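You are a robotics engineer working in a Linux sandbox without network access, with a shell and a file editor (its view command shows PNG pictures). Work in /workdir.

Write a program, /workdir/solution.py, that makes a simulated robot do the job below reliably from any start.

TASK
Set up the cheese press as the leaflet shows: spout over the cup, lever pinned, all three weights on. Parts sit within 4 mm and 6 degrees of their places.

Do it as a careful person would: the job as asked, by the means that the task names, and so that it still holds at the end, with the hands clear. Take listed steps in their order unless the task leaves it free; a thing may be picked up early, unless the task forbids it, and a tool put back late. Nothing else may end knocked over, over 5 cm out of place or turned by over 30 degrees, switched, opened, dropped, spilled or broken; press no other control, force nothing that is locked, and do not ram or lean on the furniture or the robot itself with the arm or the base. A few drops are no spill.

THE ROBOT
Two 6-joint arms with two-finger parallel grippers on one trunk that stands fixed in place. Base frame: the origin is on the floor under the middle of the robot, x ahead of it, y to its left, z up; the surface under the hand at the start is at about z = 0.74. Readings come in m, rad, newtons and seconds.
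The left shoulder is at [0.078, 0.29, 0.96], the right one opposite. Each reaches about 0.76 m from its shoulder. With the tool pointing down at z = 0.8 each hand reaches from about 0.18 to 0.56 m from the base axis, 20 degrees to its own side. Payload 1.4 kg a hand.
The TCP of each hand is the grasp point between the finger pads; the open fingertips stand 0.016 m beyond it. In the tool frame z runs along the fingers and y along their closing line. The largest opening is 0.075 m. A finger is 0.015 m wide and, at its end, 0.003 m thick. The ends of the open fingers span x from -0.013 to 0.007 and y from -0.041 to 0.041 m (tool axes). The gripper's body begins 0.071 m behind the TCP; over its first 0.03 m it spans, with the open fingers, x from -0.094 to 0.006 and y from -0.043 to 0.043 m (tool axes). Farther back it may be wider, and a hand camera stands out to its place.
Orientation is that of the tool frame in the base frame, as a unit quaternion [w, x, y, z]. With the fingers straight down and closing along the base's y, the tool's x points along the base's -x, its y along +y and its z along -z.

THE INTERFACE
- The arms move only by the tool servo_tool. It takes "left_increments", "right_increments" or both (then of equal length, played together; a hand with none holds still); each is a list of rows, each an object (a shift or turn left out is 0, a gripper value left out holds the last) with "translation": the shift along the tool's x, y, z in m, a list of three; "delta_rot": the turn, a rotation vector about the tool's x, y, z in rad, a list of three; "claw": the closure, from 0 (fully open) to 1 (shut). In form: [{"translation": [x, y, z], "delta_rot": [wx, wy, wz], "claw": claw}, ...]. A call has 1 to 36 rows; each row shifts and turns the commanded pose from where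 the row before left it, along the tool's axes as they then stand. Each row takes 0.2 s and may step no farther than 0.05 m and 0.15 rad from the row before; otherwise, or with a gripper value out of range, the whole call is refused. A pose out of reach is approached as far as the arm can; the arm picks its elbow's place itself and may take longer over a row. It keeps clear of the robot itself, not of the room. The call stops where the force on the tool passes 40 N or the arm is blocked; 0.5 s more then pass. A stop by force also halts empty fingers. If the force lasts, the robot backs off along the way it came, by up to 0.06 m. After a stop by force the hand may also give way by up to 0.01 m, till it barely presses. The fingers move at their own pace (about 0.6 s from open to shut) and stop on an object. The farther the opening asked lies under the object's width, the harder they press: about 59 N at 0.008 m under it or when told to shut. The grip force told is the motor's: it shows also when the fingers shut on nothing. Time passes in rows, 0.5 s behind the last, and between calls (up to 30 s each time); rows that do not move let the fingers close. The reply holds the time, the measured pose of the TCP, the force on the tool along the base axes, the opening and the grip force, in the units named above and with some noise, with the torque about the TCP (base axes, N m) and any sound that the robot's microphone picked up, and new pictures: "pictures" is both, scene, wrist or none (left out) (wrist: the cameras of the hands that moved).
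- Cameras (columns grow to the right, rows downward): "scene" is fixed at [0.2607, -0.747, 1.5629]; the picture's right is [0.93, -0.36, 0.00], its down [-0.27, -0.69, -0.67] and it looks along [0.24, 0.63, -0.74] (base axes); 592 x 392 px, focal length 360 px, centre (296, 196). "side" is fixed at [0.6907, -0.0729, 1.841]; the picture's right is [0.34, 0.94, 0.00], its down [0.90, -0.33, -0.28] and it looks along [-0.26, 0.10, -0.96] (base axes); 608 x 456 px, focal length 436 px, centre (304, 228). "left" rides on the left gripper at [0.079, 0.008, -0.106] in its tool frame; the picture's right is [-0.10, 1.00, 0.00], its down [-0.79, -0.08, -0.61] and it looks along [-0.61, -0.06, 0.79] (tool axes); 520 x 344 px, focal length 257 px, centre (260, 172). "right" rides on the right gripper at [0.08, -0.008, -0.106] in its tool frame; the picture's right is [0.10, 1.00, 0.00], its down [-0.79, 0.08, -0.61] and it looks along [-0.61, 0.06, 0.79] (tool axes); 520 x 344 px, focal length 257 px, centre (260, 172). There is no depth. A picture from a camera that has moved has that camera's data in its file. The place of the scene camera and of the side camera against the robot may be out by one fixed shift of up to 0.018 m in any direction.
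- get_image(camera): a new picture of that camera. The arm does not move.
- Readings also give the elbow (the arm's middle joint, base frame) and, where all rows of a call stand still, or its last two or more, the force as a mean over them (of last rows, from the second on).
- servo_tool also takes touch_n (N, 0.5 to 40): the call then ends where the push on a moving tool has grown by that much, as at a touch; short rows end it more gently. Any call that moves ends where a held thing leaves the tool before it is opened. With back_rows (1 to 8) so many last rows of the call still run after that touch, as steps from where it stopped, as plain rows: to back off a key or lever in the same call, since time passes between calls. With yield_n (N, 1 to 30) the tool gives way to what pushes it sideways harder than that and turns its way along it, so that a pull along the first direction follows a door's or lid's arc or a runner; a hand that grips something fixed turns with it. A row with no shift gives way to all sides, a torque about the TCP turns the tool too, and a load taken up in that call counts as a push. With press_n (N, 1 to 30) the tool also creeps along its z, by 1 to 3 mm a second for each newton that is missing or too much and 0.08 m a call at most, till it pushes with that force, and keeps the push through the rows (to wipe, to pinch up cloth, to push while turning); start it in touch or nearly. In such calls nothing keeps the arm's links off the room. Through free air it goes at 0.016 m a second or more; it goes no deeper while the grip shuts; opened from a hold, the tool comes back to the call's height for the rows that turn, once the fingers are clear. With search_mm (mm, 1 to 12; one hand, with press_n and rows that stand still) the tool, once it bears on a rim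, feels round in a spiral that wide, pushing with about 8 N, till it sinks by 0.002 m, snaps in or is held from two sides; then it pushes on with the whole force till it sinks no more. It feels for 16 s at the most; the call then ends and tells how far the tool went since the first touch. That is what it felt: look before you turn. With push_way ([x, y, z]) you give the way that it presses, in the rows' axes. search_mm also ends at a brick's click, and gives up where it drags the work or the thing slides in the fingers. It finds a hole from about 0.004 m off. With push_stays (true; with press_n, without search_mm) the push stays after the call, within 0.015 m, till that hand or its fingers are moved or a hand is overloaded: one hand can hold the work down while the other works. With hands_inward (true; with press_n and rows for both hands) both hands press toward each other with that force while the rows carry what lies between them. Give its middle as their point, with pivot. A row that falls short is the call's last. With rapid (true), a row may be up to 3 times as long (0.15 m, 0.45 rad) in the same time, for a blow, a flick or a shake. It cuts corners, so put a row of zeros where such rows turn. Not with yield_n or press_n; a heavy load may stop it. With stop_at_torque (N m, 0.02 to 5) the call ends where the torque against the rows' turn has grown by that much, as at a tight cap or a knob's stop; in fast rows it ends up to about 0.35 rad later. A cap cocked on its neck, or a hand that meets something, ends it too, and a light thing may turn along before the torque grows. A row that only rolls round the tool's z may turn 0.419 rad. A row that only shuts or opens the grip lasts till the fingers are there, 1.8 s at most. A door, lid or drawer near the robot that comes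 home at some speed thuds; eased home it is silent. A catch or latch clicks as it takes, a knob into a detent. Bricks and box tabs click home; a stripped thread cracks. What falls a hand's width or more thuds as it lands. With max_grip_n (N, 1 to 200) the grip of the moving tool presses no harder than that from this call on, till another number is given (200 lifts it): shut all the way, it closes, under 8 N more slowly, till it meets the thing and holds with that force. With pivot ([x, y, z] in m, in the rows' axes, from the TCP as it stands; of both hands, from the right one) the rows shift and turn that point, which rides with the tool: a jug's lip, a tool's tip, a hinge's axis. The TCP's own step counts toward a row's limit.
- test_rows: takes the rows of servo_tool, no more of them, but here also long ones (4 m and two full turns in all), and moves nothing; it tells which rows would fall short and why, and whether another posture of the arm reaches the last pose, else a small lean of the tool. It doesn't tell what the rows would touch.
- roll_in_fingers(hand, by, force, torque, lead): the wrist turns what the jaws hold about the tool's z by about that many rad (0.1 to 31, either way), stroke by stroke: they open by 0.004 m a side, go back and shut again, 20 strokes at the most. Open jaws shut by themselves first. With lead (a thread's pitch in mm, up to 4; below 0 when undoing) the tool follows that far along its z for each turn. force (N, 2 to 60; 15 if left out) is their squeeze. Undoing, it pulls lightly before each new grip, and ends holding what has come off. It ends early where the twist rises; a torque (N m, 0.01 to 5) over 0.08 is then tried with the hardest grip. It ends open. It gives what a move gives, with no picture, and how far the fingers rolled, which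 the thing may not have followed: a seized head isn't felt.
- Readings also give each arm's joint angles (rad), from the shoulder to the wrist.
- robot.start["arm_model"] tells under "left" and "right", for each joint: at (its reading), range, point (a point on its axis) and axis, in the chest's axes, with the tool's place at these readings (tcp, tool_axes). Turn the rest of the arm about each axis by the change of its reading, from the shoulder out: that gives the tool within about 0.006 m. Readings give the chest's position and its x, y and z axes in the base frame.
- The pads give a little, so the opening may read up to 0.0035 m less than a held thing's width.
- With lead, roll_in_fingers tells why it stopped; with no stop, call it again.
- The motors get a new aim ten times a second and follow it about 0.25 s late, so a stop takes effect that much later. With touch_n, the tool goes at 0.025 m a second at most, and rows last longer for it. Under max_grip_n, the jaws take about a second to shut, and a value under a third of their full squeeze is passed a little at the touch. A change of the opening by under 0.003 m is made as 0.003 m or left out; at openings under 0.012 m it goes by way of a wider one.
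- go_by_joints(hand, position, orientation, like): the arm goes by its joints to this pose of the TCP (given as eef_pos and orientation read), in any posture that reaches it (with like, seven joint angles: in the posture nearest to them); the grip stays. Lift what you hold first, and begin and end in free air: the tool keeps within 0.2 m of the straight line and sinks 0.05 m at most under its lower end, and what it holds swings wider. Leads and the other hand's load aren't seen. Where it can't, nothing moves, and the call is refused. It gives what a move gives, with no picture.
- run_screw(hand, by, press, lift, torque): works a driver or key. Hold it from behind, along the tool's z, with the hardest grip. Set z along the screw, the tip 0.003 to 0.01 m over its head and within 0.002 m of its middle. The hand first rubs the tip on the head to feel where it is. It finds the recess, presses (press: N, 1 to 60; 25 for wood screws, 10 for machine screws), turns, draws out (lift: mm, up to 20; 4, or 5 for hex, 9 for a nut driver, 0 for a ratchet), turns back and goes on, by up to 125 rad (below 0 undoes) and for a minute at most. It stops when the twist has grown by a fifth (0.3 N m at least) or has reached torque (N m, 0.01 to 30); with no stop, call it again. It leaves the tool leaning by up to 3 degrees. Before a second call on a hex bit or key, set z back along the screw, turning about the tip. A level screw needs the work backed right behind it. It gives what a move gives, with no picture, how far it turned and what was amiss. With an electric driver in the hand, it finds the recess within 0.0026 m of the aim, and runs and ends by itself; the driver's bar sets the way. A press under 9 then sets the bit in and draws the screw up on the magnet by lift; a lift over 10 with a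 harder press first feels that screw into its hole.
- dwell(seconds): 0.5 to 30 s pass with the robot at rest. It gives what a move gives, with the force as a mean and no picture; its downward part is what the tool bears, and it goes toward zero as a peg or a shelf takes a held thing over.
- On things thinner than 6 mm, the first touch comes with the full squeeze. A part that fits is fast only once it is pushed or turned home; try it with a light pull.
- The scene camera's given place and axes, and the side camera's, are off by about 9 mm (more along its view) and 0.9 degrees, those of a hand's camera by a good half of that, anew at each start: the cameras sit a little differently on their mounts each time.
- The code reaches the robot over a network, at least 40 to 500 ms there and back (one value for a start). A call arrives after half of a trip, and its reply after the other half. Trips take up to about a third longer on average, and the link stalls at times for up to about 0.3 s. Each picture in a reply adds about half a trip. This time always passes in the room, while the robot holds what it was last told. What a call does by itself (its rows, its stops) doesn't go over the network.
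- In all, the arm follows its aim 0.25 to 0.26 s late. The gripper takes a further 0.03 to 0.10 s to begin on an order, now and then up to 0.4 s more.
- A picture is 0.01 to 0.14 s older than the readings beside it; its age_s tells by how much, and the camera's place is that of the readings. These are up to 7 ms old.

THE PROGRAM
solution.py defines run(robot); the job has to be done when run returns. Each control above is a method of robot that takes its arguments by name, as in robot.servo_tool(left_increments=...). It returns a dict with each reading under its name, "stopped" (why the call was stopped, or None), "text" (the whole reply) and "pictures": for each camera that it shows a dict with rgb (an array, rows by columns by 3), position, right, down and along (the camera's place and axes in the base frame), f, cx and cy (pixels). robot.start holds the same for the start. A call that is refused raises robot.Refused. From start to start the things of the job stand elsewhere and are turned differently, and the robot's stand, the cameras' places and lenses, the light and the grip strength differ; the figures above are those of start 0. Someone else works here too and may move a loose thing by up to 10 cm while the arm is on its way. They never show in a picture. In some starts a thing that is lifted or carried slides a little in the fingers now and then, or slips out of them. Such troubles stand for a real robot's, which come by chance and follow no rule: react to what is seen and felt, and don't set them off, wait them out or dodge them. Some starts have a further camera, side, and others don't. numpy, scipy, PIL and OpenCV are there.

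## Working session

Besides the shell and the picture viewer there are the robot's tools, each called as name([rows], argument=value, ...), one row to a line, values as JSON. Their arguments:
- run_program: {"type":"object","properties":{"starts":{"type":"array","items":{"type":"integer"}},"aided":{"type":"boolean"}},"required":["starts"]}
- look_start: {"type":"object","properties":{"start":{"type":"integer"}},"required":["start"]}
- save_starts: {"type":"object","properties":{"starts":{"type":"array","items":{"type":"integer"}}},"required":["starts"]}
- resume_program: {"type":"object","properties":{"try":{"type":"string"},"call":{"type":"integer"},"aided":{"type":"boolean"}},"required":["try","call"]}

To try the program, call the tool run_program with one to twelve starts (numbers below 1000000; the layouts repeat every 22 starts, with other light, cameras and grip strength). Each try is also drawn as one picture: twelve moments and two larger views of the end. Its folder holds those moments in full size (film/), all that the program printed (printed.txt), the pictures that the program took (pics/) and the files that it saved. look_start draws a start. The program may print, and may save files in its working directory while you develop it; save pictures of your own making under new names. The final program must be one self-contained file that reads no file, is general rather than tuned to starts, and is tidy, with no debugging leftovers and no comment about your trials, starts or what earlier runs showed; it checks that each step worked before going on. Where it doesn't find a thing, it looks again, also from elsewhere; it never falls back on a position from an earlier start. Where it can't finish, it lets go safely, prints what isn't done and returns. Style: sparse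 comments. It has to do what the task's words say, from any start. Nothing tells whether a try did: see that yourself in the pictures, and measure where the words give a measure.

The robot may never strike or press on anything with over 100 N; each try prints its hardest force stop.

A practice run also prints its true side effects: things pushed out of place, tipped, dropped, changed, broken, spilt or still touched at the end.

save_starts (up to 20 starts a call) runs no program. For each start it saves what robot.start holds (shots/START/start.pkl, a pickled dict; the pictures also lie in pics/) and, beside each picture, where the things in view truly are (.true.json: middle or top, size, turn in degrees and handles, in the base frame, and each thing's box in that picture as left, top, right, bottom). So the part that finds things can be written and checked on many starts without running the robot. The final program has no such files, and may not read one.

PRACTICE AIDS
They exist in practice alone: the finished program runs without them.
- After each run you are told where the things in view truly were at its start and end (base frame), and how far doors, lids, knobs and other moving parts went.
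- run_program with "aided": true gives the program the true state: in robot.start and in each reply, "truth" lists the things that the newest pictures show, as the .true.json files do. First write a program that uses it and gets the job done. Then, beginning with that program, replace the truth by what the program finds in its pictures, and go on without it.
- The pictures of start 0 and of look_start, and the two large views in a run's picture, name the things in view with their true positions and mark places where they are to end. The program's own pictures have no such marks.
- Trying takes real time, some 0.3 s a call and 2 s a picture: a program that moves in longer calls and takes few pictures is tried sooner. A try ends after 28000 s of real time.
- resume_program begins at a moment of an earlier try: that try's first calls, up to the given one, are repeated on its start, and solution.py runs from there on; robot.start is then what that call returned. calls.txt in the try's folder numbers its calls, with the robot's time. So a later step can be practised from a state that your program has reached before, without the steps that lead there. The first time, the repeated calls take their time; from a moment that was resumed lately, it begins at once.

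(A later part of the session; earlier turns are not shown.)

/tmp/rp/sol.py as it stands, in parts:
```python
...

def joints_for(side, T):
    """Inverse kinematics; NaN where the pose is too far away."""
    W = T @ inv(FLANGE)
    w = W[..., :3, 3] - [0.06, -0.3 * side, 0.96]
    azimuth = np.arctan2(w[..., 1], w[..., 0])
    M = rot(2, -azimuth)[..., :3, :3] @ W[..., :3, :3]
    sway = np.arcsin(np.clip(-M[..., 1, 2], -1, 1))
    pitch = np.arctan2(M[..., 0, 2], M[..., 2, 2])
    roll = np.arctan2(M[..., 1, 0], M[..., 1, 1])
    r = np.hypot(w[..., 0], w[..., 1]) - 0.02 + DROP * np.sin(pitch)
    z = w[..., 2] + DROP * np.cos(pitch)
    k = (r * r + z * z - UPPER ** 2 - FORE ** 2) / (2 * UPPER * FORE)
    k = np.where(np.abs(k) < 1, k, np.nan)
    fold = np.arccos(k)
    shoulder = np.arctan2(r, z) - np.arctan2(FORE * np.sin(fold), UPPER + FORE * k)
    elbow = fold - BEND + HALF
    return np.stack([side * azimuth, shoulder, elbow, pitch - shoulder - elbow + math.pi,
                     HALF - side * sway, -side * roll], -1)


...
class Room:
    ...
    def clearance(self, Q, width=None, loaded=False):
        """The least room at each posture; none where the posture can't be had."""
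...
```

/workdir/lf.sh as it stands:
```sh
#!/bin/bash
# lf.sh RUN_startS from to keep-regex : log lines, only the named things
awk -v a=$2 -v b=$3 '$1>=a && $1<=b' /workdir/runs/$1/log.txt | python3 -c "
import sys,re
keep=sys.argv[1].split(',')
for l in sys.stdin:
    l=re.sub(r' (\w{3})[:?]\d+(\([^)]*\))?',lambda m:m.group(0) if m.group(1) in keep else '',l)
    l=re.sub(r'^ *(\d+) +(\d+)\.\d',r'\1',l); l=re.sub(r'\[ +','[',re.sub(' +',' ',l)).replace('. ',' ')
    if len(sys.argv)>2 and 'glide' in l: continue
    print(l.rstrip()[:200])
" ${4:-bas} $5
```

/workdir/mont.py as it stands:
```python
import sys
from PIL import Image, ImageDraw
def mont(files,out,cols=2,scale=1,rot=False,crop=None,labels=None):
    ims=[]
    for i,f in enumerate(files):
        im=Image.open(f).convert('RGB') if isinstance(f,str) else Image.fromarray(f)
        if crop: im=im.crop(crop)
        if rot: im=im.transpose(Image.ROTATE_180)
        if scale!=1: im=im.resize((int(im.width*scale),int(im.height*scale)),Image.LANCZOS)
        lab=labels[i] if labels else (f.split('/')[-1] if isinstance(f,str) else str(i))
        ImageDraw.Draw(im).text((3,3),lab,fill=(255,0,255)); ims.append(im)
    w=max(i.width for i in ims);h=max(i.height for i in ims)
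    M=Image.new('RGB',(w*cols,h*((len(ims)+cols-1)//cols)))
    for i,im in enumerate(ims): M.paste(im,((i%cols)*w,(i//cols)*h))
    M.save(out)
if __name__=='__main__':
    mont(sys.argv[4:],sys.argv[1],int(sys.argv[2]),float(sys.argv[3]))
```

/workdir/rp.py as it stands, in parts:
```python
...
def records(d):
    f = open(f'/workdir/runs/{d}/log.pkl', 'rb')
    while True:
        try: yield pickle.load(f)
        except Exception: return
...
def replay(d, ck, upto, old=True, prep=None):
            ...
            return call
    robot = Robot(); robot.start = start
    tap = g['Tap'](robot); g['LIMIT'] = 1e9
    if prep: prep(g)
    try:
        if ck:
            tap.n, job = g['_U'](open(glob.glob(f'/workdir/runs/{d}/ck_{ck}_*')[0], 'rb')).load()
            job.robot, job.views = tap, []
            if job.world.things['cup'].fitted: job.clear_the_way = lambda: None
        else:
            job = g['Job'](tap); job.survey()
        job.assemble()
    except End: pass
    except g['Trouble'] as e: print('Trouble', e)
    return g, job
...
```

```bash
cd /workdir; ./lf.sh 016_start119 322 435 pin,lev,bas | cut -c1-190
```

```text
322 glide l off [-0.1 0.1 0.6 2 2.5 -3.5] lead [-1.4 1.5 2.1] F [1.2 0 0 ]
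323 grip left 45.4 -> 45.4 mm 0 N
324 glide l off [-1.2 -0.5 -0.2 0.5 0.5 -1.3] lead [-0.6 1.5 2.1] F [0.1 -0.1 -1 ]
325 look l bas:72(-1.8 -4.9 0.5) lev:63(-1.1 -3.5 3.7)
326 look r bas:85(-1.8 -5.0 0.6) lev:82(-1.5 -4.1 0.8)
326 misfit lever 2.0 mm 3.7 deg
326 DONE lever
326 STEP pin
326 plan pin: relay cost 5.9 left (0.518 0.302 0.761) pitch 15
327 travel right (0.291 -0.436 1.027) pitch 8
327 TAKE pin left
328 travel left (0.519 0.313 0.815) pitch 15
329 look l bas:67(-1.8 -4.9 0.4) pin?32(-6.5 -7.4 0.3)
329 TROUBLE pin: it is not to be seen
329 SEEK pin
330 travel left (0.520 0.351 0.996) pitch 35
331 look l bas:78(-1.8 -4.8 0.4)
331 find pin True [520.7 324.7 749 ] tilt 0 (-2.3 -6.3 -0.0) 1.26/0.44
331 plan pin: relay cost 5.6 left (0.522 0.306 0.759) pitch 15
331 TAKE pin left
333 travel left (0.525 0.317 0.813) pitch 15
334 look l bas:91(-1.8 -4.6 0.3) pin:66(-2.0 -5.7 0.0)
335 glide l off [-0.6 2.1 1.8 -2.6 -3.5 2.3] lead [-1.9 0.3 -3 ] F [0.8 0.4 0 ]
336 look l bas:90(-1.9 -4.6 0.3) pin:73(-2.0 -5.7 0.0)
337 glide l off [-1.3 -0.5 -1.2 -1.4 1.8 0.9] lead [-1 0.5 -2.1] F [2.5 0.9 -0.2]
338 glide l off [-0.3 -0.2 -0.6 -1.3 1.9 1.4] lead [-0.8 0.6 -1.6] F [-1.6 -0.7 0.2]
339 grip left 0.0 -> 19.9 mm 57 N
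340 glide l off [-1.9 -1 -8.6 -2.9 16 0.1] lead [0.1 1.1 2.5] F [-0.5 -0.9 -1.7]
341 look l bas:92(-1.9 -4.6 0.3) pin:70(-1.2 -5.1 -1.3)
341 plan pin: relay cost 5.1 left (0.520 0.305 0.794) pitch 15
341 PUT_DOWN pin left
343 travel left (0.338 0.362 0.795) pitch 15
344 look l bas:58(-1.9 -4.6 0.2) pin:80(-3.3 -3.8 0.1)
345 glide l off [-0 -1.2 -1.3 -3 0.3 1.6] lead [-1.2 1.9 0.5] F [-0.3 -0.1 -0.1]
346 glide l off [0.3 -0.6 6.1 -1.6 -0 -0.1] lead [-1.2 1.9 0.5] F [-0.2 -0.1 2 ]
347 glide l off [-0.3 -0.4 0.2 0.3 1.5 0 ] lead [-1.2 1.9 0.5] F [-0.9 0.1 -1.5]
348 grip left 51.9 -> 51.8 mm 0 N
349 glide l off [-2.3 1.2 -2.8 3.7 7.8 -2.3] lead [0.2 1.4 2.2] F [0.4 -0.4 0.2]
350 look l bas:65(-2.0 -4.6 0.2) pin:58(-3.1 -3.9 0.0)
350 plan pin: fit cost 3.8 left (0.327 0.366 0.758) pitch 45
350 TAKE pin left
351 travel left (0.329 0.365 0.814) pitch 45
352 look l bas:62(-1.9 -4.6 0.1) pin:63(-2.9 -3.5 0.1)
353 glide l off [-0.5 -1.2 -0.2 -1.3 -2.7 4.3] lead [-0.7 1.7 -0.8] F [1 -0.4 1.7]
354 look l bas:61(-1.9 -4.6 0.2) pin:63(-2.7 -3.6 -0.0)
355 glide l off [-1 -1.4 -1 -3 3.2 -0.9] lead [0.3 2.1 -0.2] F [0.5 -1 0.4]
356 glide l off [-1.6 -0.9 -1.3 -2.5 3.3 -1.7] lead [1.4 2.7 0.6] F [0.1 -0.5 -0.1]
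357 glide l off [-0.1 0.3 -0.5 -2 2.7 -0.9] lead [1.5 2.5 1 ] F [-0.7 -0.4 -0.8]
358 grip left 0.0 -> 19.7 mm 57 N
359 glide l off [-1.2 -0.6 -2.6 -5.4 10.1 0.8] lead [2.1 3 2.2] F [-0.1 0 -2.1]
360 look l bas:54(-2.0 -4.6 0.2) lev:44(-1.3 -3.5 0.4) pin:84(-3.4 -4.7 0.1)
360 plan pin: fit cost 2.2 left (0.327 0.367 0.800) pitch 45
360 FIT pin left
361 travel left (0.393 0.165 0.933) pitch 45
362 look l bas:79(-2.0 -4.5 0.2) lev:55(-0.7 -3.1 0.0) pin:73(-2.1 -4.1 -0.6)
362 TAKE lever right
363 travel right (0.560 -0.051 0.970) pitch 63
364 look r bas:72(10.4 -2.4 3.2) lev:72(10.0 -1.8 3.5)
364 TROUBLE pin: it has moved
364 plan pin: fit cost 2.3 left (0.393 0.164 0.933) pitch 45
365 !! servo_tool {'stopped': 'stopped in row 5 (right hand): the force on the tool passed its limit at 40 N (the readings are from after the stop); the commanded pose is now the measured on
365 TROUBLE pin: stopped in row 5 (right hand): the force on the tool passed its limit at 40 N (the readings are from after the stop); the commanded pose is now the measured one
365 plan pin: fit cost 2.3 left (0.393 0.164 0.933) pitch 45
366 travel right (0.288 -0.435 1.036) pitch 9
366 FIT pin left
367 travel left (0.400 0.166 0.932) pitch 45
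368 look l bas:62(-0.4 -3.4 0.7) lev:66(-0.2 -2.8 0.4) pin:75(-2.3 -3.1 0.1)
368 TAKE lever right
369 travel right (0.476 -0.038 0.933) pitch 88
370 look r bas:92(-0.4 -3.7 0.5) lev:82(0.1 -2.8 0.1)
371 glide r off [-2.2 2.2 2.5 0.2 -10.9 1.7] lead [1.1 -0.9 -2.1] F [-1.1 -0.6 2.2]
372 glide r off [0.3 -0.9 -0.1 4.5 -2.3 -3.1] lead [0.9 -0.3 -2 ] F [-1 -0.4 0.8]
373 look r bas:100(-0.5 -3.6 0.4) lev:83(0.3 -2.8 0.1)
374 glide r off [-0.6 -1 -1.3 0.5 4.1 0.8] lead [1.2 0.3 -1.4] F [-1.4 -0.2 0.6]
375 glide r off [0.3 -0.9 -1.1 0 5 0.7] lead [0.9 0.9 -0.6] F [-0.9 0.6 0.6]
376 glide r off [0.7 -0.3 -0.9 3.2 -1.5 1.2] lead [0.6 0.9 -0 ] F [-0.9 0.1 1.3]
377 grip right 0.0 -> 19.1 mm 57 N
378 look l bas:77(-2.4 -3.8 -0.1) lev:83(4.3 -2.3 -1.1) pin:69(-2.5 -4.3 -1.1)
379 look r bas:100(-2.3 -3.7 -0.2) lev:86(2.6 -3.1 -0.8) pin?0(-2.4 -4.2 -1.1)
380 glide r off [2.4 -0.5 0.1 6.9 -2.1 -12.2] lead [-1.1 1.6 0 ] F [0.3 0.5 1.8]
381 glide r off [2.2 -0.4 0.7 5.9 -0.9 -13.2] lead [-2.3 1.2 -0.5] F [1.2 1 -0.7]
382 glide r off [0.1 -1.2 0.8 -0.2 -2.7 -8.1] lead [-2.4 2.4 -0.9] F [3.1 2.3 1.6]
383 look l bas:77(-2.5 -3.8 -0.2) lev:83(9.9 0.9 -2.3) pin:71(-3.5 -4.2 -1.0)
384 look r bas?0(-2.4 -3.9 -0.1) lev:86(4.0 0.0 0.7) pin?0(-3.5 -4.3 -0.9)
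385 glide r off [0.8 -0.7 2 5.8 -3.1 -3.5] lead [-3.1 3.3 -2.3] F [2.3 1.8 -0.3]
386 glide r off [0.6 -0.6 1.8 6.3 -3.4 -3.3] lead [-3.4 3.6 -3.6] F [1.4 1.1 0.2]
387 glide r off [-0.4 -0.2 1.8 5.1 -2.3 3.4] lead [-3.2 3.9 -4.9] F [2.2 0.9 -0.6]
388 glide l off [-0.8 -0.3 -0.7 2.3 3.5 -3.1] lead [5.3 1.6 5 ] F [-1.2 -0.6 -1.2]
389 look l bas:80(-2.3 -3.9 0.0) lev:86(8.3 1.8 -1.7) pin:80(-1.7 -4.4 -4.6)
390 look r bas?0(-2.5 -3.9 0.1) lev:85(6.7 1.6 1.7) pin?0(-1.8 -4.4 -4.6)
391 glide l off [2 0.9 -2.1 -0.2 9.3 4.4] lead [4.2 1.9 6.6] F [1.1 -1.7 0.1]
392 glide l off [0.6 -0 -0.4 -0 3 2.1] lead [3.8 1.9 6.9] F [1.2 -0.8 -1.3]
393 glide l off [0.6 0.8 1.1 -0.6 -5.2 2.3] lead [3.2 1 6.1] F [2.5 -2.1 -0.7]
394 glide l off [-0.2 -0.1 0.3 0.7 -3.6 -0.6] lead [3.4 1.5 5.9] F [1.2 -0.2 -0.6]
395 glide l off [-4 -2 0.6 3.3 3 -6.8] lead [5.2 1.8 5.6] F [-3.2 0.7 -1.4]
396 glide l off [-5.4 -0.8 -4.4 3 24.7 -12.2] lead [8.2 2.8 7.7] F [-4 -1.6 -0.1]
397 shove F [array([-1.9, 0.7, -1.3])]
398 press (np.float64(2.0), False) gap 41.0 off [0.3 -0.5 -4.1 0.3 22.2 -10 ] F [0 -0.9 -0.8]
399 shove F [array([-1.6, 0.6, -0.7])]
400 press (np.float64(2.0), True) gap 40.4 off [0.4 -1 -4.6 -5 19.7 -16.5] F [-2 -0.1 -0.3]
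401 shove F [array([-2.8, -0.6, 0.5])]
402 press (np.float64(3.0), True) gap 40.4 off [0.3 -0.7 -4.2 -1.4 13.5 -11.8] F [0.2 0.1 -0.6]
403 shove F [array([-5.5, 0.5, -2.3])]
404 press (np.float64(4.0), True) gap 39.9 off [0.3 -1 -3.3 -3.2 14.4 -12.4] F [-1.4 0.5 -0.9]
404 slide False gap 39.9 off [0.3 -1 -3.3 -3.2 14.4 -12.4] F [-1.4 0.5 -0.9]
405 glide l off [-0.1 -0.4 -1.4 2.2 3.9 -1 ] lead [5.3 1.6 5 ] F [-1.2 0.8 -0.2]
406 look l bas:82(-2.4 -3.7 0.1) lev:75(1.6 -4.9 -0.1) pin:87(2.8 -4.2 -4.8)
407 look r bas?0(-2.3 -3.5 0.1) lev:91(2.0 -4.9 0.1) pin?0(2.8 -4.0 -4.8)
408 glide l off [-2.2 -1.4 -6.1 8.9 19 -7 ] lead [6.2 1.7 7.9] F [-2.1 0.5 -2.4]
409 glide l off [-4.1 -0.3 -5.8 1.2 21.4 -5.4] lead [8.5 2.4 10.7] F [-1.2 0 -2.5]
410 glide l off [-4.4 -1.4 -5.5 1.3 26.1 -8.3] lead [10.6 2.6 13.3] F [-7.3 1.8 -1.6]
411 shove F [array([-2.3, -0.3, -0.5]), array([0.2, -1.8, 1.3])]
412 press (np.float64(2.0), False) gap 26.3 off [0 1.1 -5.6 5.5 23.7 -10.6] F [1.8 -0.2 -3 ]
413 shove F [array([-0.1, -0.4, -2.8]), array([0.7, -0.6, 1 ])]
414 press (np.float64(2.0), True) gap 24.3 off [0.2 -0.1 -5 -7 21.1 -9.5] F [-0.7 0 -2.3]
415 glide l off [-5.1 -1.1 -4.7 -2.9 24.8 -10.6] lead [11.1 2.8 13 ] F [-2.1 1.3 -1.3]
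416 shove F [array([-0.1, -0.3, -3.5]), array([0.6, 0 , 0 ])]
417 press (np.float64(2.0), False) gap 23.1 off [0.2 0 -4.5 -2.7 20.9 -9.4] F [0.7 -0.1 -3.4]
418 shove F [array([-0.1, 0.4, -3 ]), array([0.9, 0.7, 1.1])]
419 press (np.float64(2.0), True) gap 17.9 off [0.1 0 -3.1 -3.4 14.2 -7 ] F [-0.2 0.5 -2.6]
419 slide True gap 17.9 off [0.1 0 -3.1 -3.4 14.2 -7 ] F [-0.2 0.5 -2.6]
420 glide r off [0.4 -0.4 0.2 0.6 -0.5 0.9] lead [-3.2 3.9 -4.9] F [0.1 0.3 -0.1]
421 grip right 52.0 -> 52.1 mm 0 N
421 WITHDRAW pin gap 17.9
422 glide l off [2.8 0.2 -2.8 -9 10 -6 ] lead [7.4 3 12.2] F [3.1 -0.4 -2.1]
423 glide l off [1.5 -0.4 -1.5 -0.8 4.2 -5 ] lead [6.6 3.2 13 ] F [1.2 0 -2 ]
424 glide l off [0.8 0.9 2.6 3.2 -1.4 1.9] lead [6.2 2.7 11.7] F [1.1 0.1 -0.2]
425 glide l off [3.4 -0.2 5.4 -1 -20.7 14.3] lead [4.5 2.7 9.1] F [0.5 -0.6 -1.4]
426 glide l off [2.8 0.5 3.8 2.7 -13.6 10.7] lead [3.1 2.7 7.2] F [0.9 -0.1 -0.6]
427 glide l off [0.7 1.7 0.8 0.3 -7.3 7.5] lead [2.7 1.8 6.9] F [-1.7 0.3 -0.8]
427 slide True gap 48.9 off [-0.4 1.5 0.8 0.3 -7.3 7.5] F [-1.7 0.3 -0.8]
428 glide l off [0.6 0.3 1.9 -5.6 -4.7 -1 ] lead [2.5 1.8 6.4] F [1.7 -1 -0.1]
428 TROUBLE pin: out of reach
428 plan pin: fit cost 0.3 left (0.390 0.166 0.938) pitch 52
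429 travel right (0.294 -0.437 1.023) pitch 8
429 FIT pin left
430 travel left (0.388 0.166 0.937) pitch 52
431 look l bas:82(-2.3 -3.6 0.2) lev:60(-1.0 -4.9 -0.2) pin:90(1.0 -3.4 0.0)
431 TAKE lever right
432 travel right (0.559 -0.055 0.969) pitch 63
433 look r bas:74(-1.7 -3.6 0.2) lev:73(3.6 -3.2 -0.4)
434 glide r off [-17.5 -3.9 -7.9 -28.4 156.6 1.1] lead [13.4 2.8 6.7] F [11 -1 -2.6]
435 glide r off [-2.1 -0.2 12.7 0.4 51.9 0.2] lead [15.5 3 -2 ] F [-3.9 -0.2 -0.2]
```

```bash
cd /workdir; export OMP_NUM_THREADS=1 OPENBLAS_NUM_THREADS=1; python lv.py 016_start119 364,383,389,390,406,433 c=2; python - <<'E'
from rp import *
np.set_printoptions(precision=3,suppress=True,linewidth=170)
for r in records('016_start119'):
    if r[0] in (363,365,432,434,435) and r[1]=='servo_tool': print(r[0],r[3]['right_joint angles'],r[3]['right_eef_pos'],r[3]['right_contact_force'],len(r[2]['right_increments']))
E
```

```text
363 [0.185, 1.199, 0.0, 0.497, 1.285, 0.483, 1.457] [0.5498, -0.0376, 0.9725] [-6.6, 0.7, -3.1] 22
365 [0.182, 1.192, 0.0, 0.475, 1.243, 0.482, 1.45] [0.5564, -0.0385, 0.9828] [1.1, 0.5, -2.4] 24
432 [0.176, 1.192, 0.0, 0.515, 1.292, 0.478, 1.442] [0.5489, -0.0421, 0.9725] [-6.4, 2.0, -1.6] 22
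434 [0.182, 1.114, 0.0, 0.813, 1.25, 0.471, 1.463] [0.5201, -0.0443, 0.9374] [11.0, -1.0, -2.6] 3
435 [0.183, 1.124, 0.0, 0.712, 1.225, 0.461, 1.47] [0.535, -0.0406, 0.959] [-3.9, -0.2, -0.2] 3
```

View /workdir/v/lv.png

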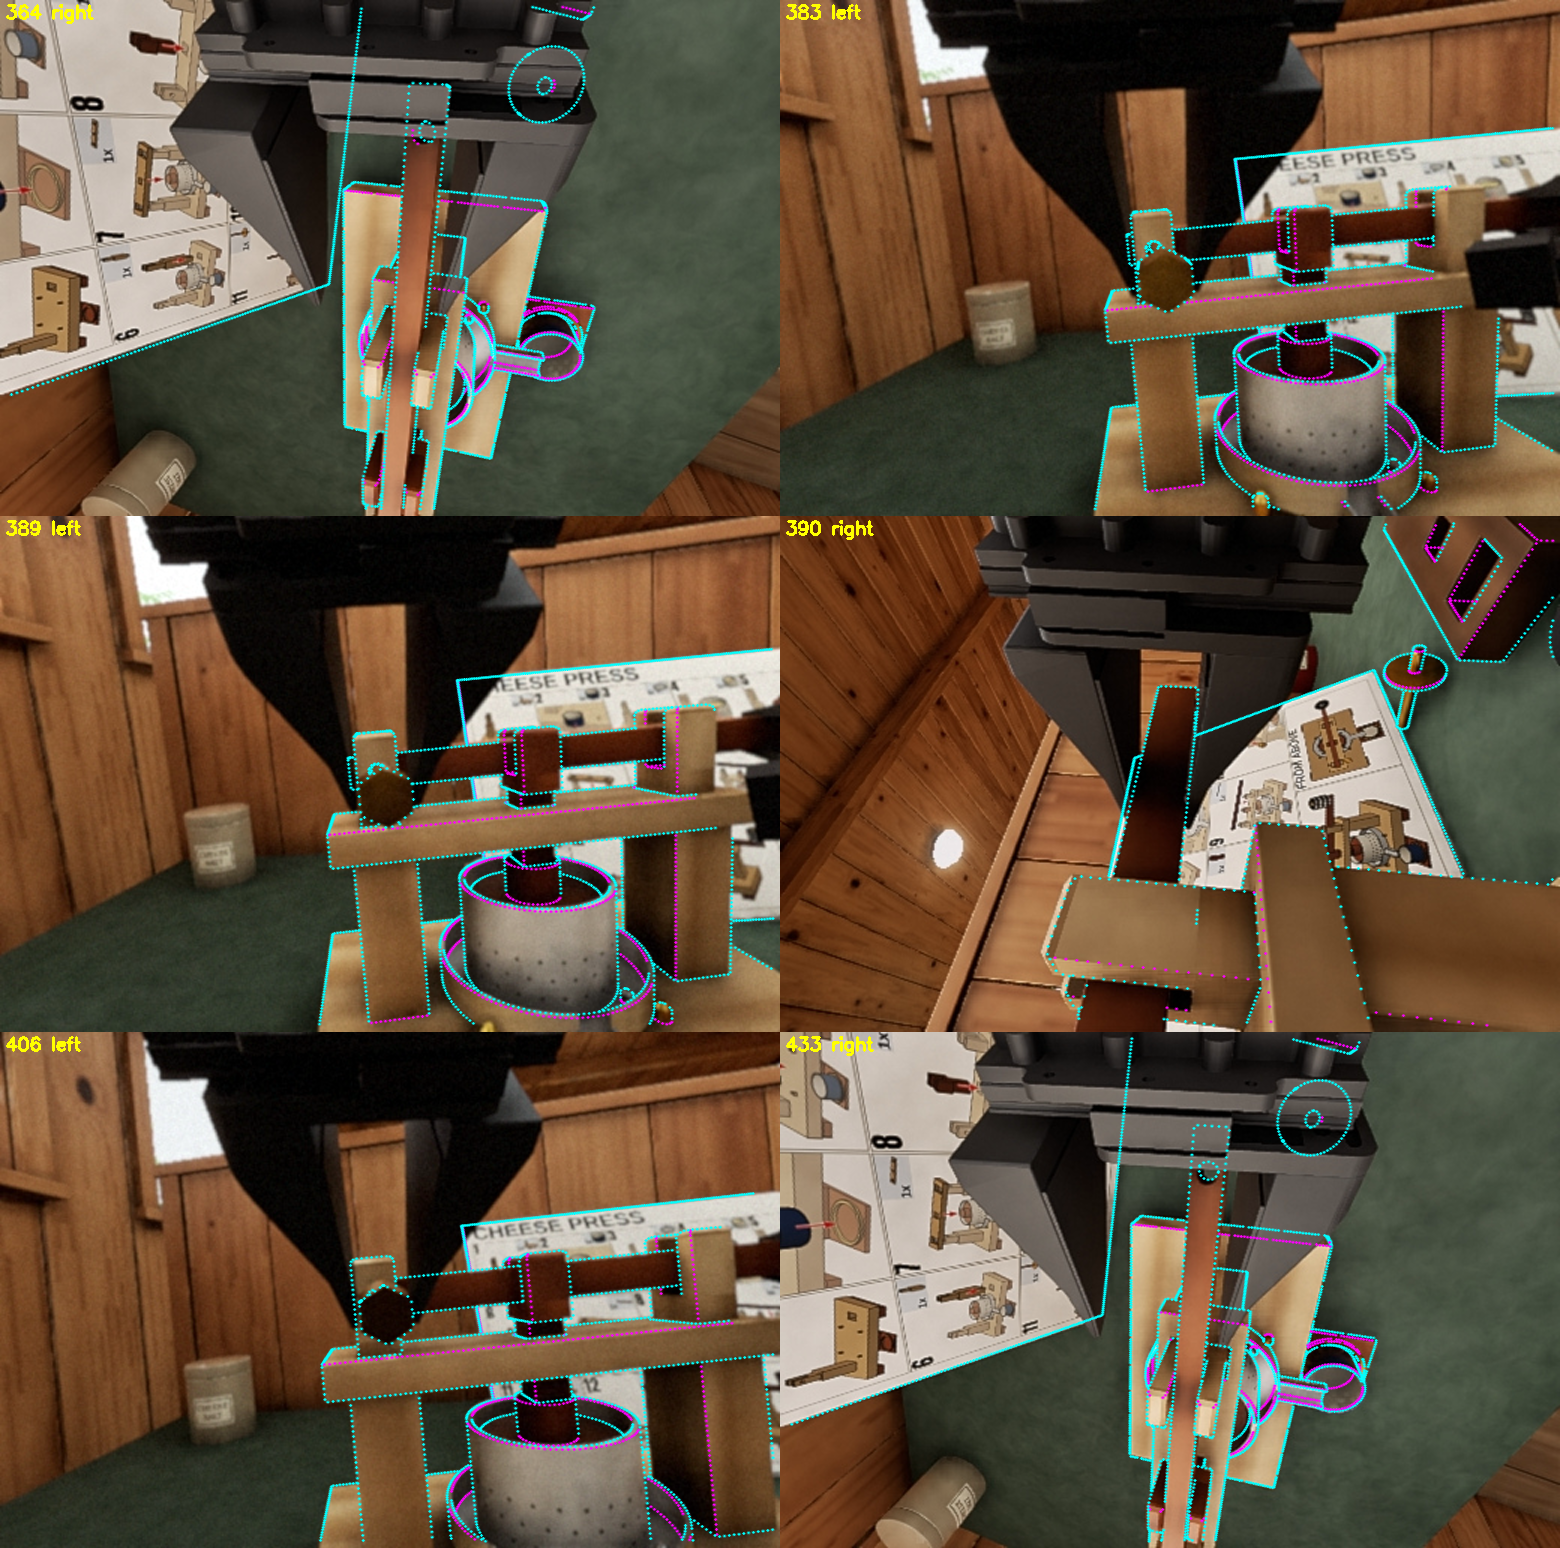

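```bash
cd /workdir; export OMP_NUM_THREADS=1 OPENBLAS_NUM_THREADS=1; cat > /tmp/t1.py <<'E'
import sys; sys.path.insert(0,'/workdir')
from rp import *
def prep(g):
    f=g['Pilot'].servo
    def servo(j,paths,*a,**k):
        r=j.world.right; n=g['_tap'].n+1
        try: f(j,paths,*a,**k)
        finally:
            if r in paths and (362<n<366 or 431<n<440):
                np.set_printoptions(precision=3)
                Q=g['joints_for'](1,np.array(paths[r]))
                print(n,'cmd',Q[-1],'read',r.q,'min elbow',Q[:,2].min(), 'gap to lever %.1f'%(1e3*g['Room'](r).clearance(r.q[None])[0]))
                if n in (365,): print(Q[:8])
    g['Pilot'].servo=servo
g,j=replay('016_start119',326,440,prep=prep)
E
python /tmp/t1.py;  ./lf.sh 016_start119 435 497 pin,lev,bas | cut -c1-150 | head -30
```

```text
435 glide r off [-2.1 -0.2 12.7 0.4 51.9 0.2] lead [15.5 3 -2 ] F [-3.9 -0.2 -0.2]
436 glide r off [-1.1 -0.1 5.8 0.8 50.2 -0.5] lead [16 3.1 -5.8] F [-0.1 -0.2 0.9]
437 glide r off [-1.4 -0.2 -0.6 -0.4 58.7 -0.5] lead [16 3.2 -5.1] F [-0.7 -0.9 0.1]
438 look r bas:82(-1.7 -3.6 0.1) lev:68(2.4 -2.7 -1.2)
439 glide r off [-4.6 -0.5 -9 -5.3 70.1 -1.8] lead [16 3.5 1.1] F [3.7 -0.2 -1 ]
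440 glide r off [-3.2 -0.4 -0.9 -0.1 60.4 -4.5] lead [16 3.9 1.7] F [6.7 0.1 -0.8]
441 glide r off [-4 0 -0.2 -0.5 63 -3.6] lead [16 3.6 1.8] F [-0.4 0.3 -0.5]
442 glide r off [-4 0 -0.3 -0.4 62.5 -3.8] lead [16 3.6 2 ] F [-0.1 -0.4 -0.9]
443 grip right 0.0 -> 13.4 mm 57 N
444 look l bas:79(-1.8 -3.4 0.1) lev:84(3.0 -2.9 -0.7) pin:89(0.8 -3.7 -1.1)
445 look r bas:84(-1.8 -3.4 0.0) lev:74(2.0 -2.3 -10.7) pin?0(0.8 -3.8 -1.1)
446 glide r off [4.7 1.7 11.2 10.9 -23.8 -8.2] lead [12 3.3 -6.4] F [-6.1 2.3 -2.2]
447 glide r off [4.5 0.4 0.2 12.9 -17.2 -0.4] lead [8.9 2.9 -6.8] F [-3.3 1.4 -1.6]
448 glide r off [1.1 -0.3 -1.4 5.9 33 -8 ] lead [8.2 3.1 -6.1] F [9.1 2.2 -1 ]
449 look l bas:83(-1.8 -3.3 0.1) lev:81(2.0 -1.5 -0.5) pin:85(1.1 -3.7 -0.2)
450 look r bas:78(-1.6 -3.2 0.1) lev:82(1.5 -3.0 -1.8) pin?0(1.2 -3.6 -0.1)
451 glide r off [4.4 -1.9 -1 24.9 -27.8 -2.8] lead [5.7 3.7 -5.5] F [-6.6 1.1 -2.6]
452 glide r off [6 -0.5 2.9 7.2 -54.4 0.1] lead [1.4 4.1 -7.6] F [-8.1 1.1 -2.6]
453 glide r off [-0 -0.7 -0.4 -5.5 27.1 -13.2] lead [1.6 4.6 -7.5] F [11.2 1.9 -1.4]
454 glide l off [-3.4 -2 -2.6 3.6 2.4 -5.1] lead [4 1.6 4.6] F [-2 0.2 -1.2]
455 glide l off [-0.5 0.8 -1.1 2.2 3.1 2.4] lead [4.3 1 5.3] F [-0.9 0.7 -2 ]
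456 look l bas:86(-1.6 -3.2 0.1) lev:90(3.6 -2.1 -0.9) pin:78(1.1 -3.6 -1.1)
457 look r bas:83(-1.5 -3.2 0.1) lev:81(2.3 -2.2 -5.2) pin?0(1.1 -3.6 -1.1)
458 glide l off [-0.7 0.9 -1.3 2 5.6 1.6] lead [4.8 0.4 6.2] F [-0.6 0.4 -1.4]
459 glide l off [-0.4 0.6 -0.5 1.4 4.4 0.9] lead [5.1 0 6.5] F [-1.1 0.2 -1.4]
460 glide l off [1.6 -0.6 0.6 -3.3 -2.4 -1.6] lead [4 0.5 6.1] F [0.8 -0.7 -0.5]
461 glide l off [0.1 -0.1 -0.4 -1.6 0 -2.1] lead [4 0.8 6.4] F [1.8 -1.3 -0.3]
462 glide l off [-2.7 -0.2 -0.5 0.8 -2.1 -2.2] lead [5.2 0.7 6.6] F [-1.6 0.7 -0.7]
463 glide l off [-0.6 -0.7 0.1 1.7 6.3 0.7] lead [5.5 1 6.5] F [-0.5 -0.7 -2 ]
464 glide l off [-1.3 -1.3 0.3 0.2 7.2 -2.3] lead [6.2 1.6 6.3] F [-2.8 0.3 -0.2]Traceback (most recent call last):
  File "/tmp/t1.py", line 15, in <module>
    g,j=replay('016_start119',326,440,prep=prep)
        ~~~~~~^^^^^^^^^^^^^^^^^^^^^^^^^^^^^^^^^^
  File "/workdir/rp.py", line 43, in replay
    job.assemble()
    ~~~~~~~~~~~~^^
  File "/tmp/rp/sol.py", line 2314, in assemble
    if not self.mount(step):
           ~~~~~~~~~~^^^^^^
  File "/tmp/rp/sol.py", line 2450, in _mount_saved
    with open('ck_%d_%.2f.pkl' % (_tap.n, _tap.clock), 'wb') as f: _P(f).dump((_tap.n, job))
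                                                                   ~~~~~~~~~~^^^^^^^^^^^^^^^
AttributeError: Can't get local object 'replay.<locals>.<lambda>'
```

```bash
cd /workdir; export OMP_NUM_THREADS=1 OPENBLAS_NUM_THREADS=1; sed -i "s/job.clear_the_way = lambda: None/g['Job'].clear_the_way = lambda j: None/" rp.py; python /tmp/t1.py
```

```text
363 cmd [0.183 1.229 0.421 1.485 0.479 1.444] read [0.185 1.2   0.497 1.285 0.483 1.457] min elbow 0.42078535168424946 gap to lever 5.4
365 cmd [-0.52   0.013  1.596  1.381  1.484 -0.514] read [0.182 1.192 0.475 1.243 0.482 1.45 ] min elbow 0.4971874171020081 gap to lever 10.9
[[0.185 1.166 0.497 1.285 0.483 1.457]
 [0.185 1.124 0.497 1.285 0.483 1.457]
 [0.185 1.074 0.497 1.285 0.483 1.457]
 [0.172 1.02  0.518 1.287 0.502 1.419]
 [0.133 0.963 0.579 1.292 0.558 1.311]
 [0.093 0.905 0.642 1.298 0.615 1.198]
 [0.052 0.845 0.705 1.303 0.673 1.084]
 [0.011 0.785 0.769 1.309 0.731 0.969]]
432 cmd [0.181 1.176 0.526 1.415 0.478 1.446] read [0.177 1.192 0.515 1.292 0.478 1.442] min elbow 0.5256047407615194 gap to lever 7.8
434 cmd [0.183 1.111 0.78  1.115 0.47  1.471] read [0.182 1.113 0.813 1.25  0.471 1.462] min elbow 0.6708184815388698 gap to lever -3.7
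435 cmd [0.184 1.151 0.687 1.1   0.461 1.479] read [0.184 1.124 0.712 1.225 0.461 1.469] min elbow 0.6874345233719643 gap to lever 11.6
436 cmd [0.184 1.164 0.696 1.076 0.462 1.482] read [0.184 1.13  0.729 1.2   0.461 1.471] min elbow 0.6956201213904796 gap to lever 11.6
437 cmd [0.184 1.166 0.707 1.061 0.462 1.484] read [0.184 1.136 0.742 1.189 0.461 1.471] min elbow 0.707402763718616 gap to lever 5.3
439 cmd [0.186 1.17  0.797 0.956 0.456 1.492] read [0.186 1.138 0.867 1.063 0.457 1.48 ] min elbow 0.7562196621767939 gap to lever -4.4
replay ends before 441 servo_tool
```

```bash
cd /workdir; python - <<'E'
from rp import *
for r in records('016_start119'):
    if r[0] in (363,365,432,434,435,436,437,439,446,452,453) and r[1]=='servo_tool': print(r[0],r[3]['right_joint angles'],r[3]['right_eef_pos'],r[3]['right_contact_force'],r[3]['right_ft_torque'],r[3]['stopped'], [k for k in r[3] if not k.startswith(('left_','right_','chest'))])
    if r[0] in (365,) and r[1]=='servo_tool': print(r[3]['text'])
E
```

```text
363 [0.185, 1.199, 0.0, 0.497, 1.285, 0.483, 1.457] [0.5498, -0.0376, 0.9725] [-6.6, 0.7, -3.1] [0.07, -0.62, 0.02] None ['stopped', 'text', 'clock', "right joints allow a turn about the tool's z of", 'truth', 'pictures']
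365 [0.182, 1.192, 0.0, 0.475, 1.243, 0.482, 1.45] [0.5564, -0.0385, 0.9828] [1.1, 0.5, -2.4] [-0.02, -0.02, 0.01] stopped in row 5 (right hand): the force on the tool passed its limit at 40 N (the readings are from after the stop); the commanded pose is now the measured one ['stopped', 'text', 'clock', 'right hand out of reach, approached as far as the arm can', "right joints allow a turn about the tool's z of", 'stops so far', 'stopped in row 5 (right hand)', 'truth', 'pictures']
clock: 777.0
left_eef_pos: [0.3982, 0.1742, 0.9259]
left_orientation: [0.359, -0.073, 0.928, 0.064]
left_contact_force: [0.1, -0.4, -0.2]
left_ft_torque: [0.03, -0.01, 0.02]
left_width: 0.0197
left_finger_force: 57.0
left_joint angles: [0.522, 0.012, 0.0, 2.14, 0.408, 2.066, 0.529]
left_elbow: [0.08, 0.2879, 1.2241]
right_eef_pos: [0.5564, -0.0385, 0.9828]
right_orientation: [-0.307, 0.456, 0.72, 0.425]
right_contact_force: [1.1, 0.5, -2.4]
right_ft_torque: [-0.02, -0.02, 0.01]
right_width: 0.0745
right_finger_force: 0.0
right_joint angles: [0.182, 1.192, 0.0, 0.475, 1.243, 0.482, 1.45]
right_elbow: [0.3211, -0.2519, 1.0569]
right hand out of reach, approached as far as the arm can: row 4 (row 4: joint 4 at its end (1 is at the shoulder); short by 0.021 m and 0.07 rad)
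right joints allow a turn about the tool's z of: [0.524, 0.0]
chest position: [-0.0, -0.0, 0.9601]
chest axes: [[1.0, 0.0, 0.0], [0.0, 1.0, 0.0], [0.0, 0.0, 1.0]]
stops so far: 1, the hardest at 40 N
stopped in row 5 (right hand): the force on the tool passed its limit at 40 N (the readings are from after the stop); the commanded pose is now the measured one
432 [0.176, 1.192, 0.0, 0.515, 1.292, 0.478, 1.442] [0.5489, -0.0421, 0.9725] [-6.4, 2.0, -1.6] [0.1, -0.56, 0.02] None ['stopped', 'text', 'clock', "right joints allow a turn about the tool's z of", 'stops so far', 'truth', 'pictures']
434 [0.182, 1.114, 0.0, 0.813, 1.25, 0.471, 1.463] [0.5201, -0.0443, 0.9374] [11.0, -1.0, -2.6] [0.11, 0.06, -0.01] None ['stopped', 'text', 'clock', "right joints allow a turn about the tool's z of", 'stops so far', 'truth', 'pictures']
435 [0.183, 1.124, 0.0, 0.712, 1.225, 0.461, 1.47] [0.535, -0.0406, 0.959] [-3.9, -0.2, -0.2] [-0.03, -0.03, 0.01] None ['stopped', 'text', 'clock', "right joints allow a turn about the tool's z of", 'stops so far', 'truth', 'pictures']
436 [0.183, 1.129, 0.0, 0.728, 1.199, 0.461, 1.471] [0.5359, -0.0403, 0.9521] [-0.1, -0.2, 0.9] [-0.03, -0.03, 0.02] None ['stopped', 'text', 'clock', "right joints allow a turn about the tool's z of", 'stops so far', 'truth', 'pictures']
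437 [0.183, 1.136, 0.0, 0.742, 1.189, 0.461, 1.471] [0.5353, -0.0401, 0.9457] [-0.7, -0.9, 0.1] [0.0, -0.02, 0.0] None ['stopped', 'text', 'clock', "right joints allow a turn about the tool's z of", 'stops so far', 'truth', 'pictures']
439 [0.187, 1.138, 0.0, 0.867, 1.063, 0.457, 1.48] [0.531, -0.0398, 0.9142] [3.7, -0.2, -1.0] [0.01, 0.02, 0.02] None ['stopped', 'text', 'clock', "right joints allow a turn about the tool's z of", 'stops so far', 'truth', 'pictures']
446 [0.183, 1.211, 0.0, 0.613, 1.293, 0.426, 1.445] [0.537, -0.0396, 0.9462] [-6.1, 2.3, -2.2] [-0.05, -0.32, -0.39] None ['stopped', 'text', 'clock', "right joints allow a turn about the tool's z of", 'stops so far', 'truth', 'pictures']
452 [0.188, 1.241, 0.0, 0.548, 1.316, 0.496, 1.433] [0.5397, -0.0386, 0.9369] [-8.1, 1.1, -2.6] [0.07, -0.44, -0.17] None ['stopped', 'text', 'clock', "right joints allow a turn about the tool's z of", 'stops so far', 'truth', 'pictures']
453 [0.19, 1.227, 0.0, 0.59, 1.342, 0.49, 1.463] [0.5332, -0.0387, 0.9334] [11.2, 1.9, -1.4] [0.1, -0.37, -0.59] None ['stopped', 'text', 'clock', "right joints allow a turn about the tool's z of", 'stops so far', 'truth', 'pictures']
```

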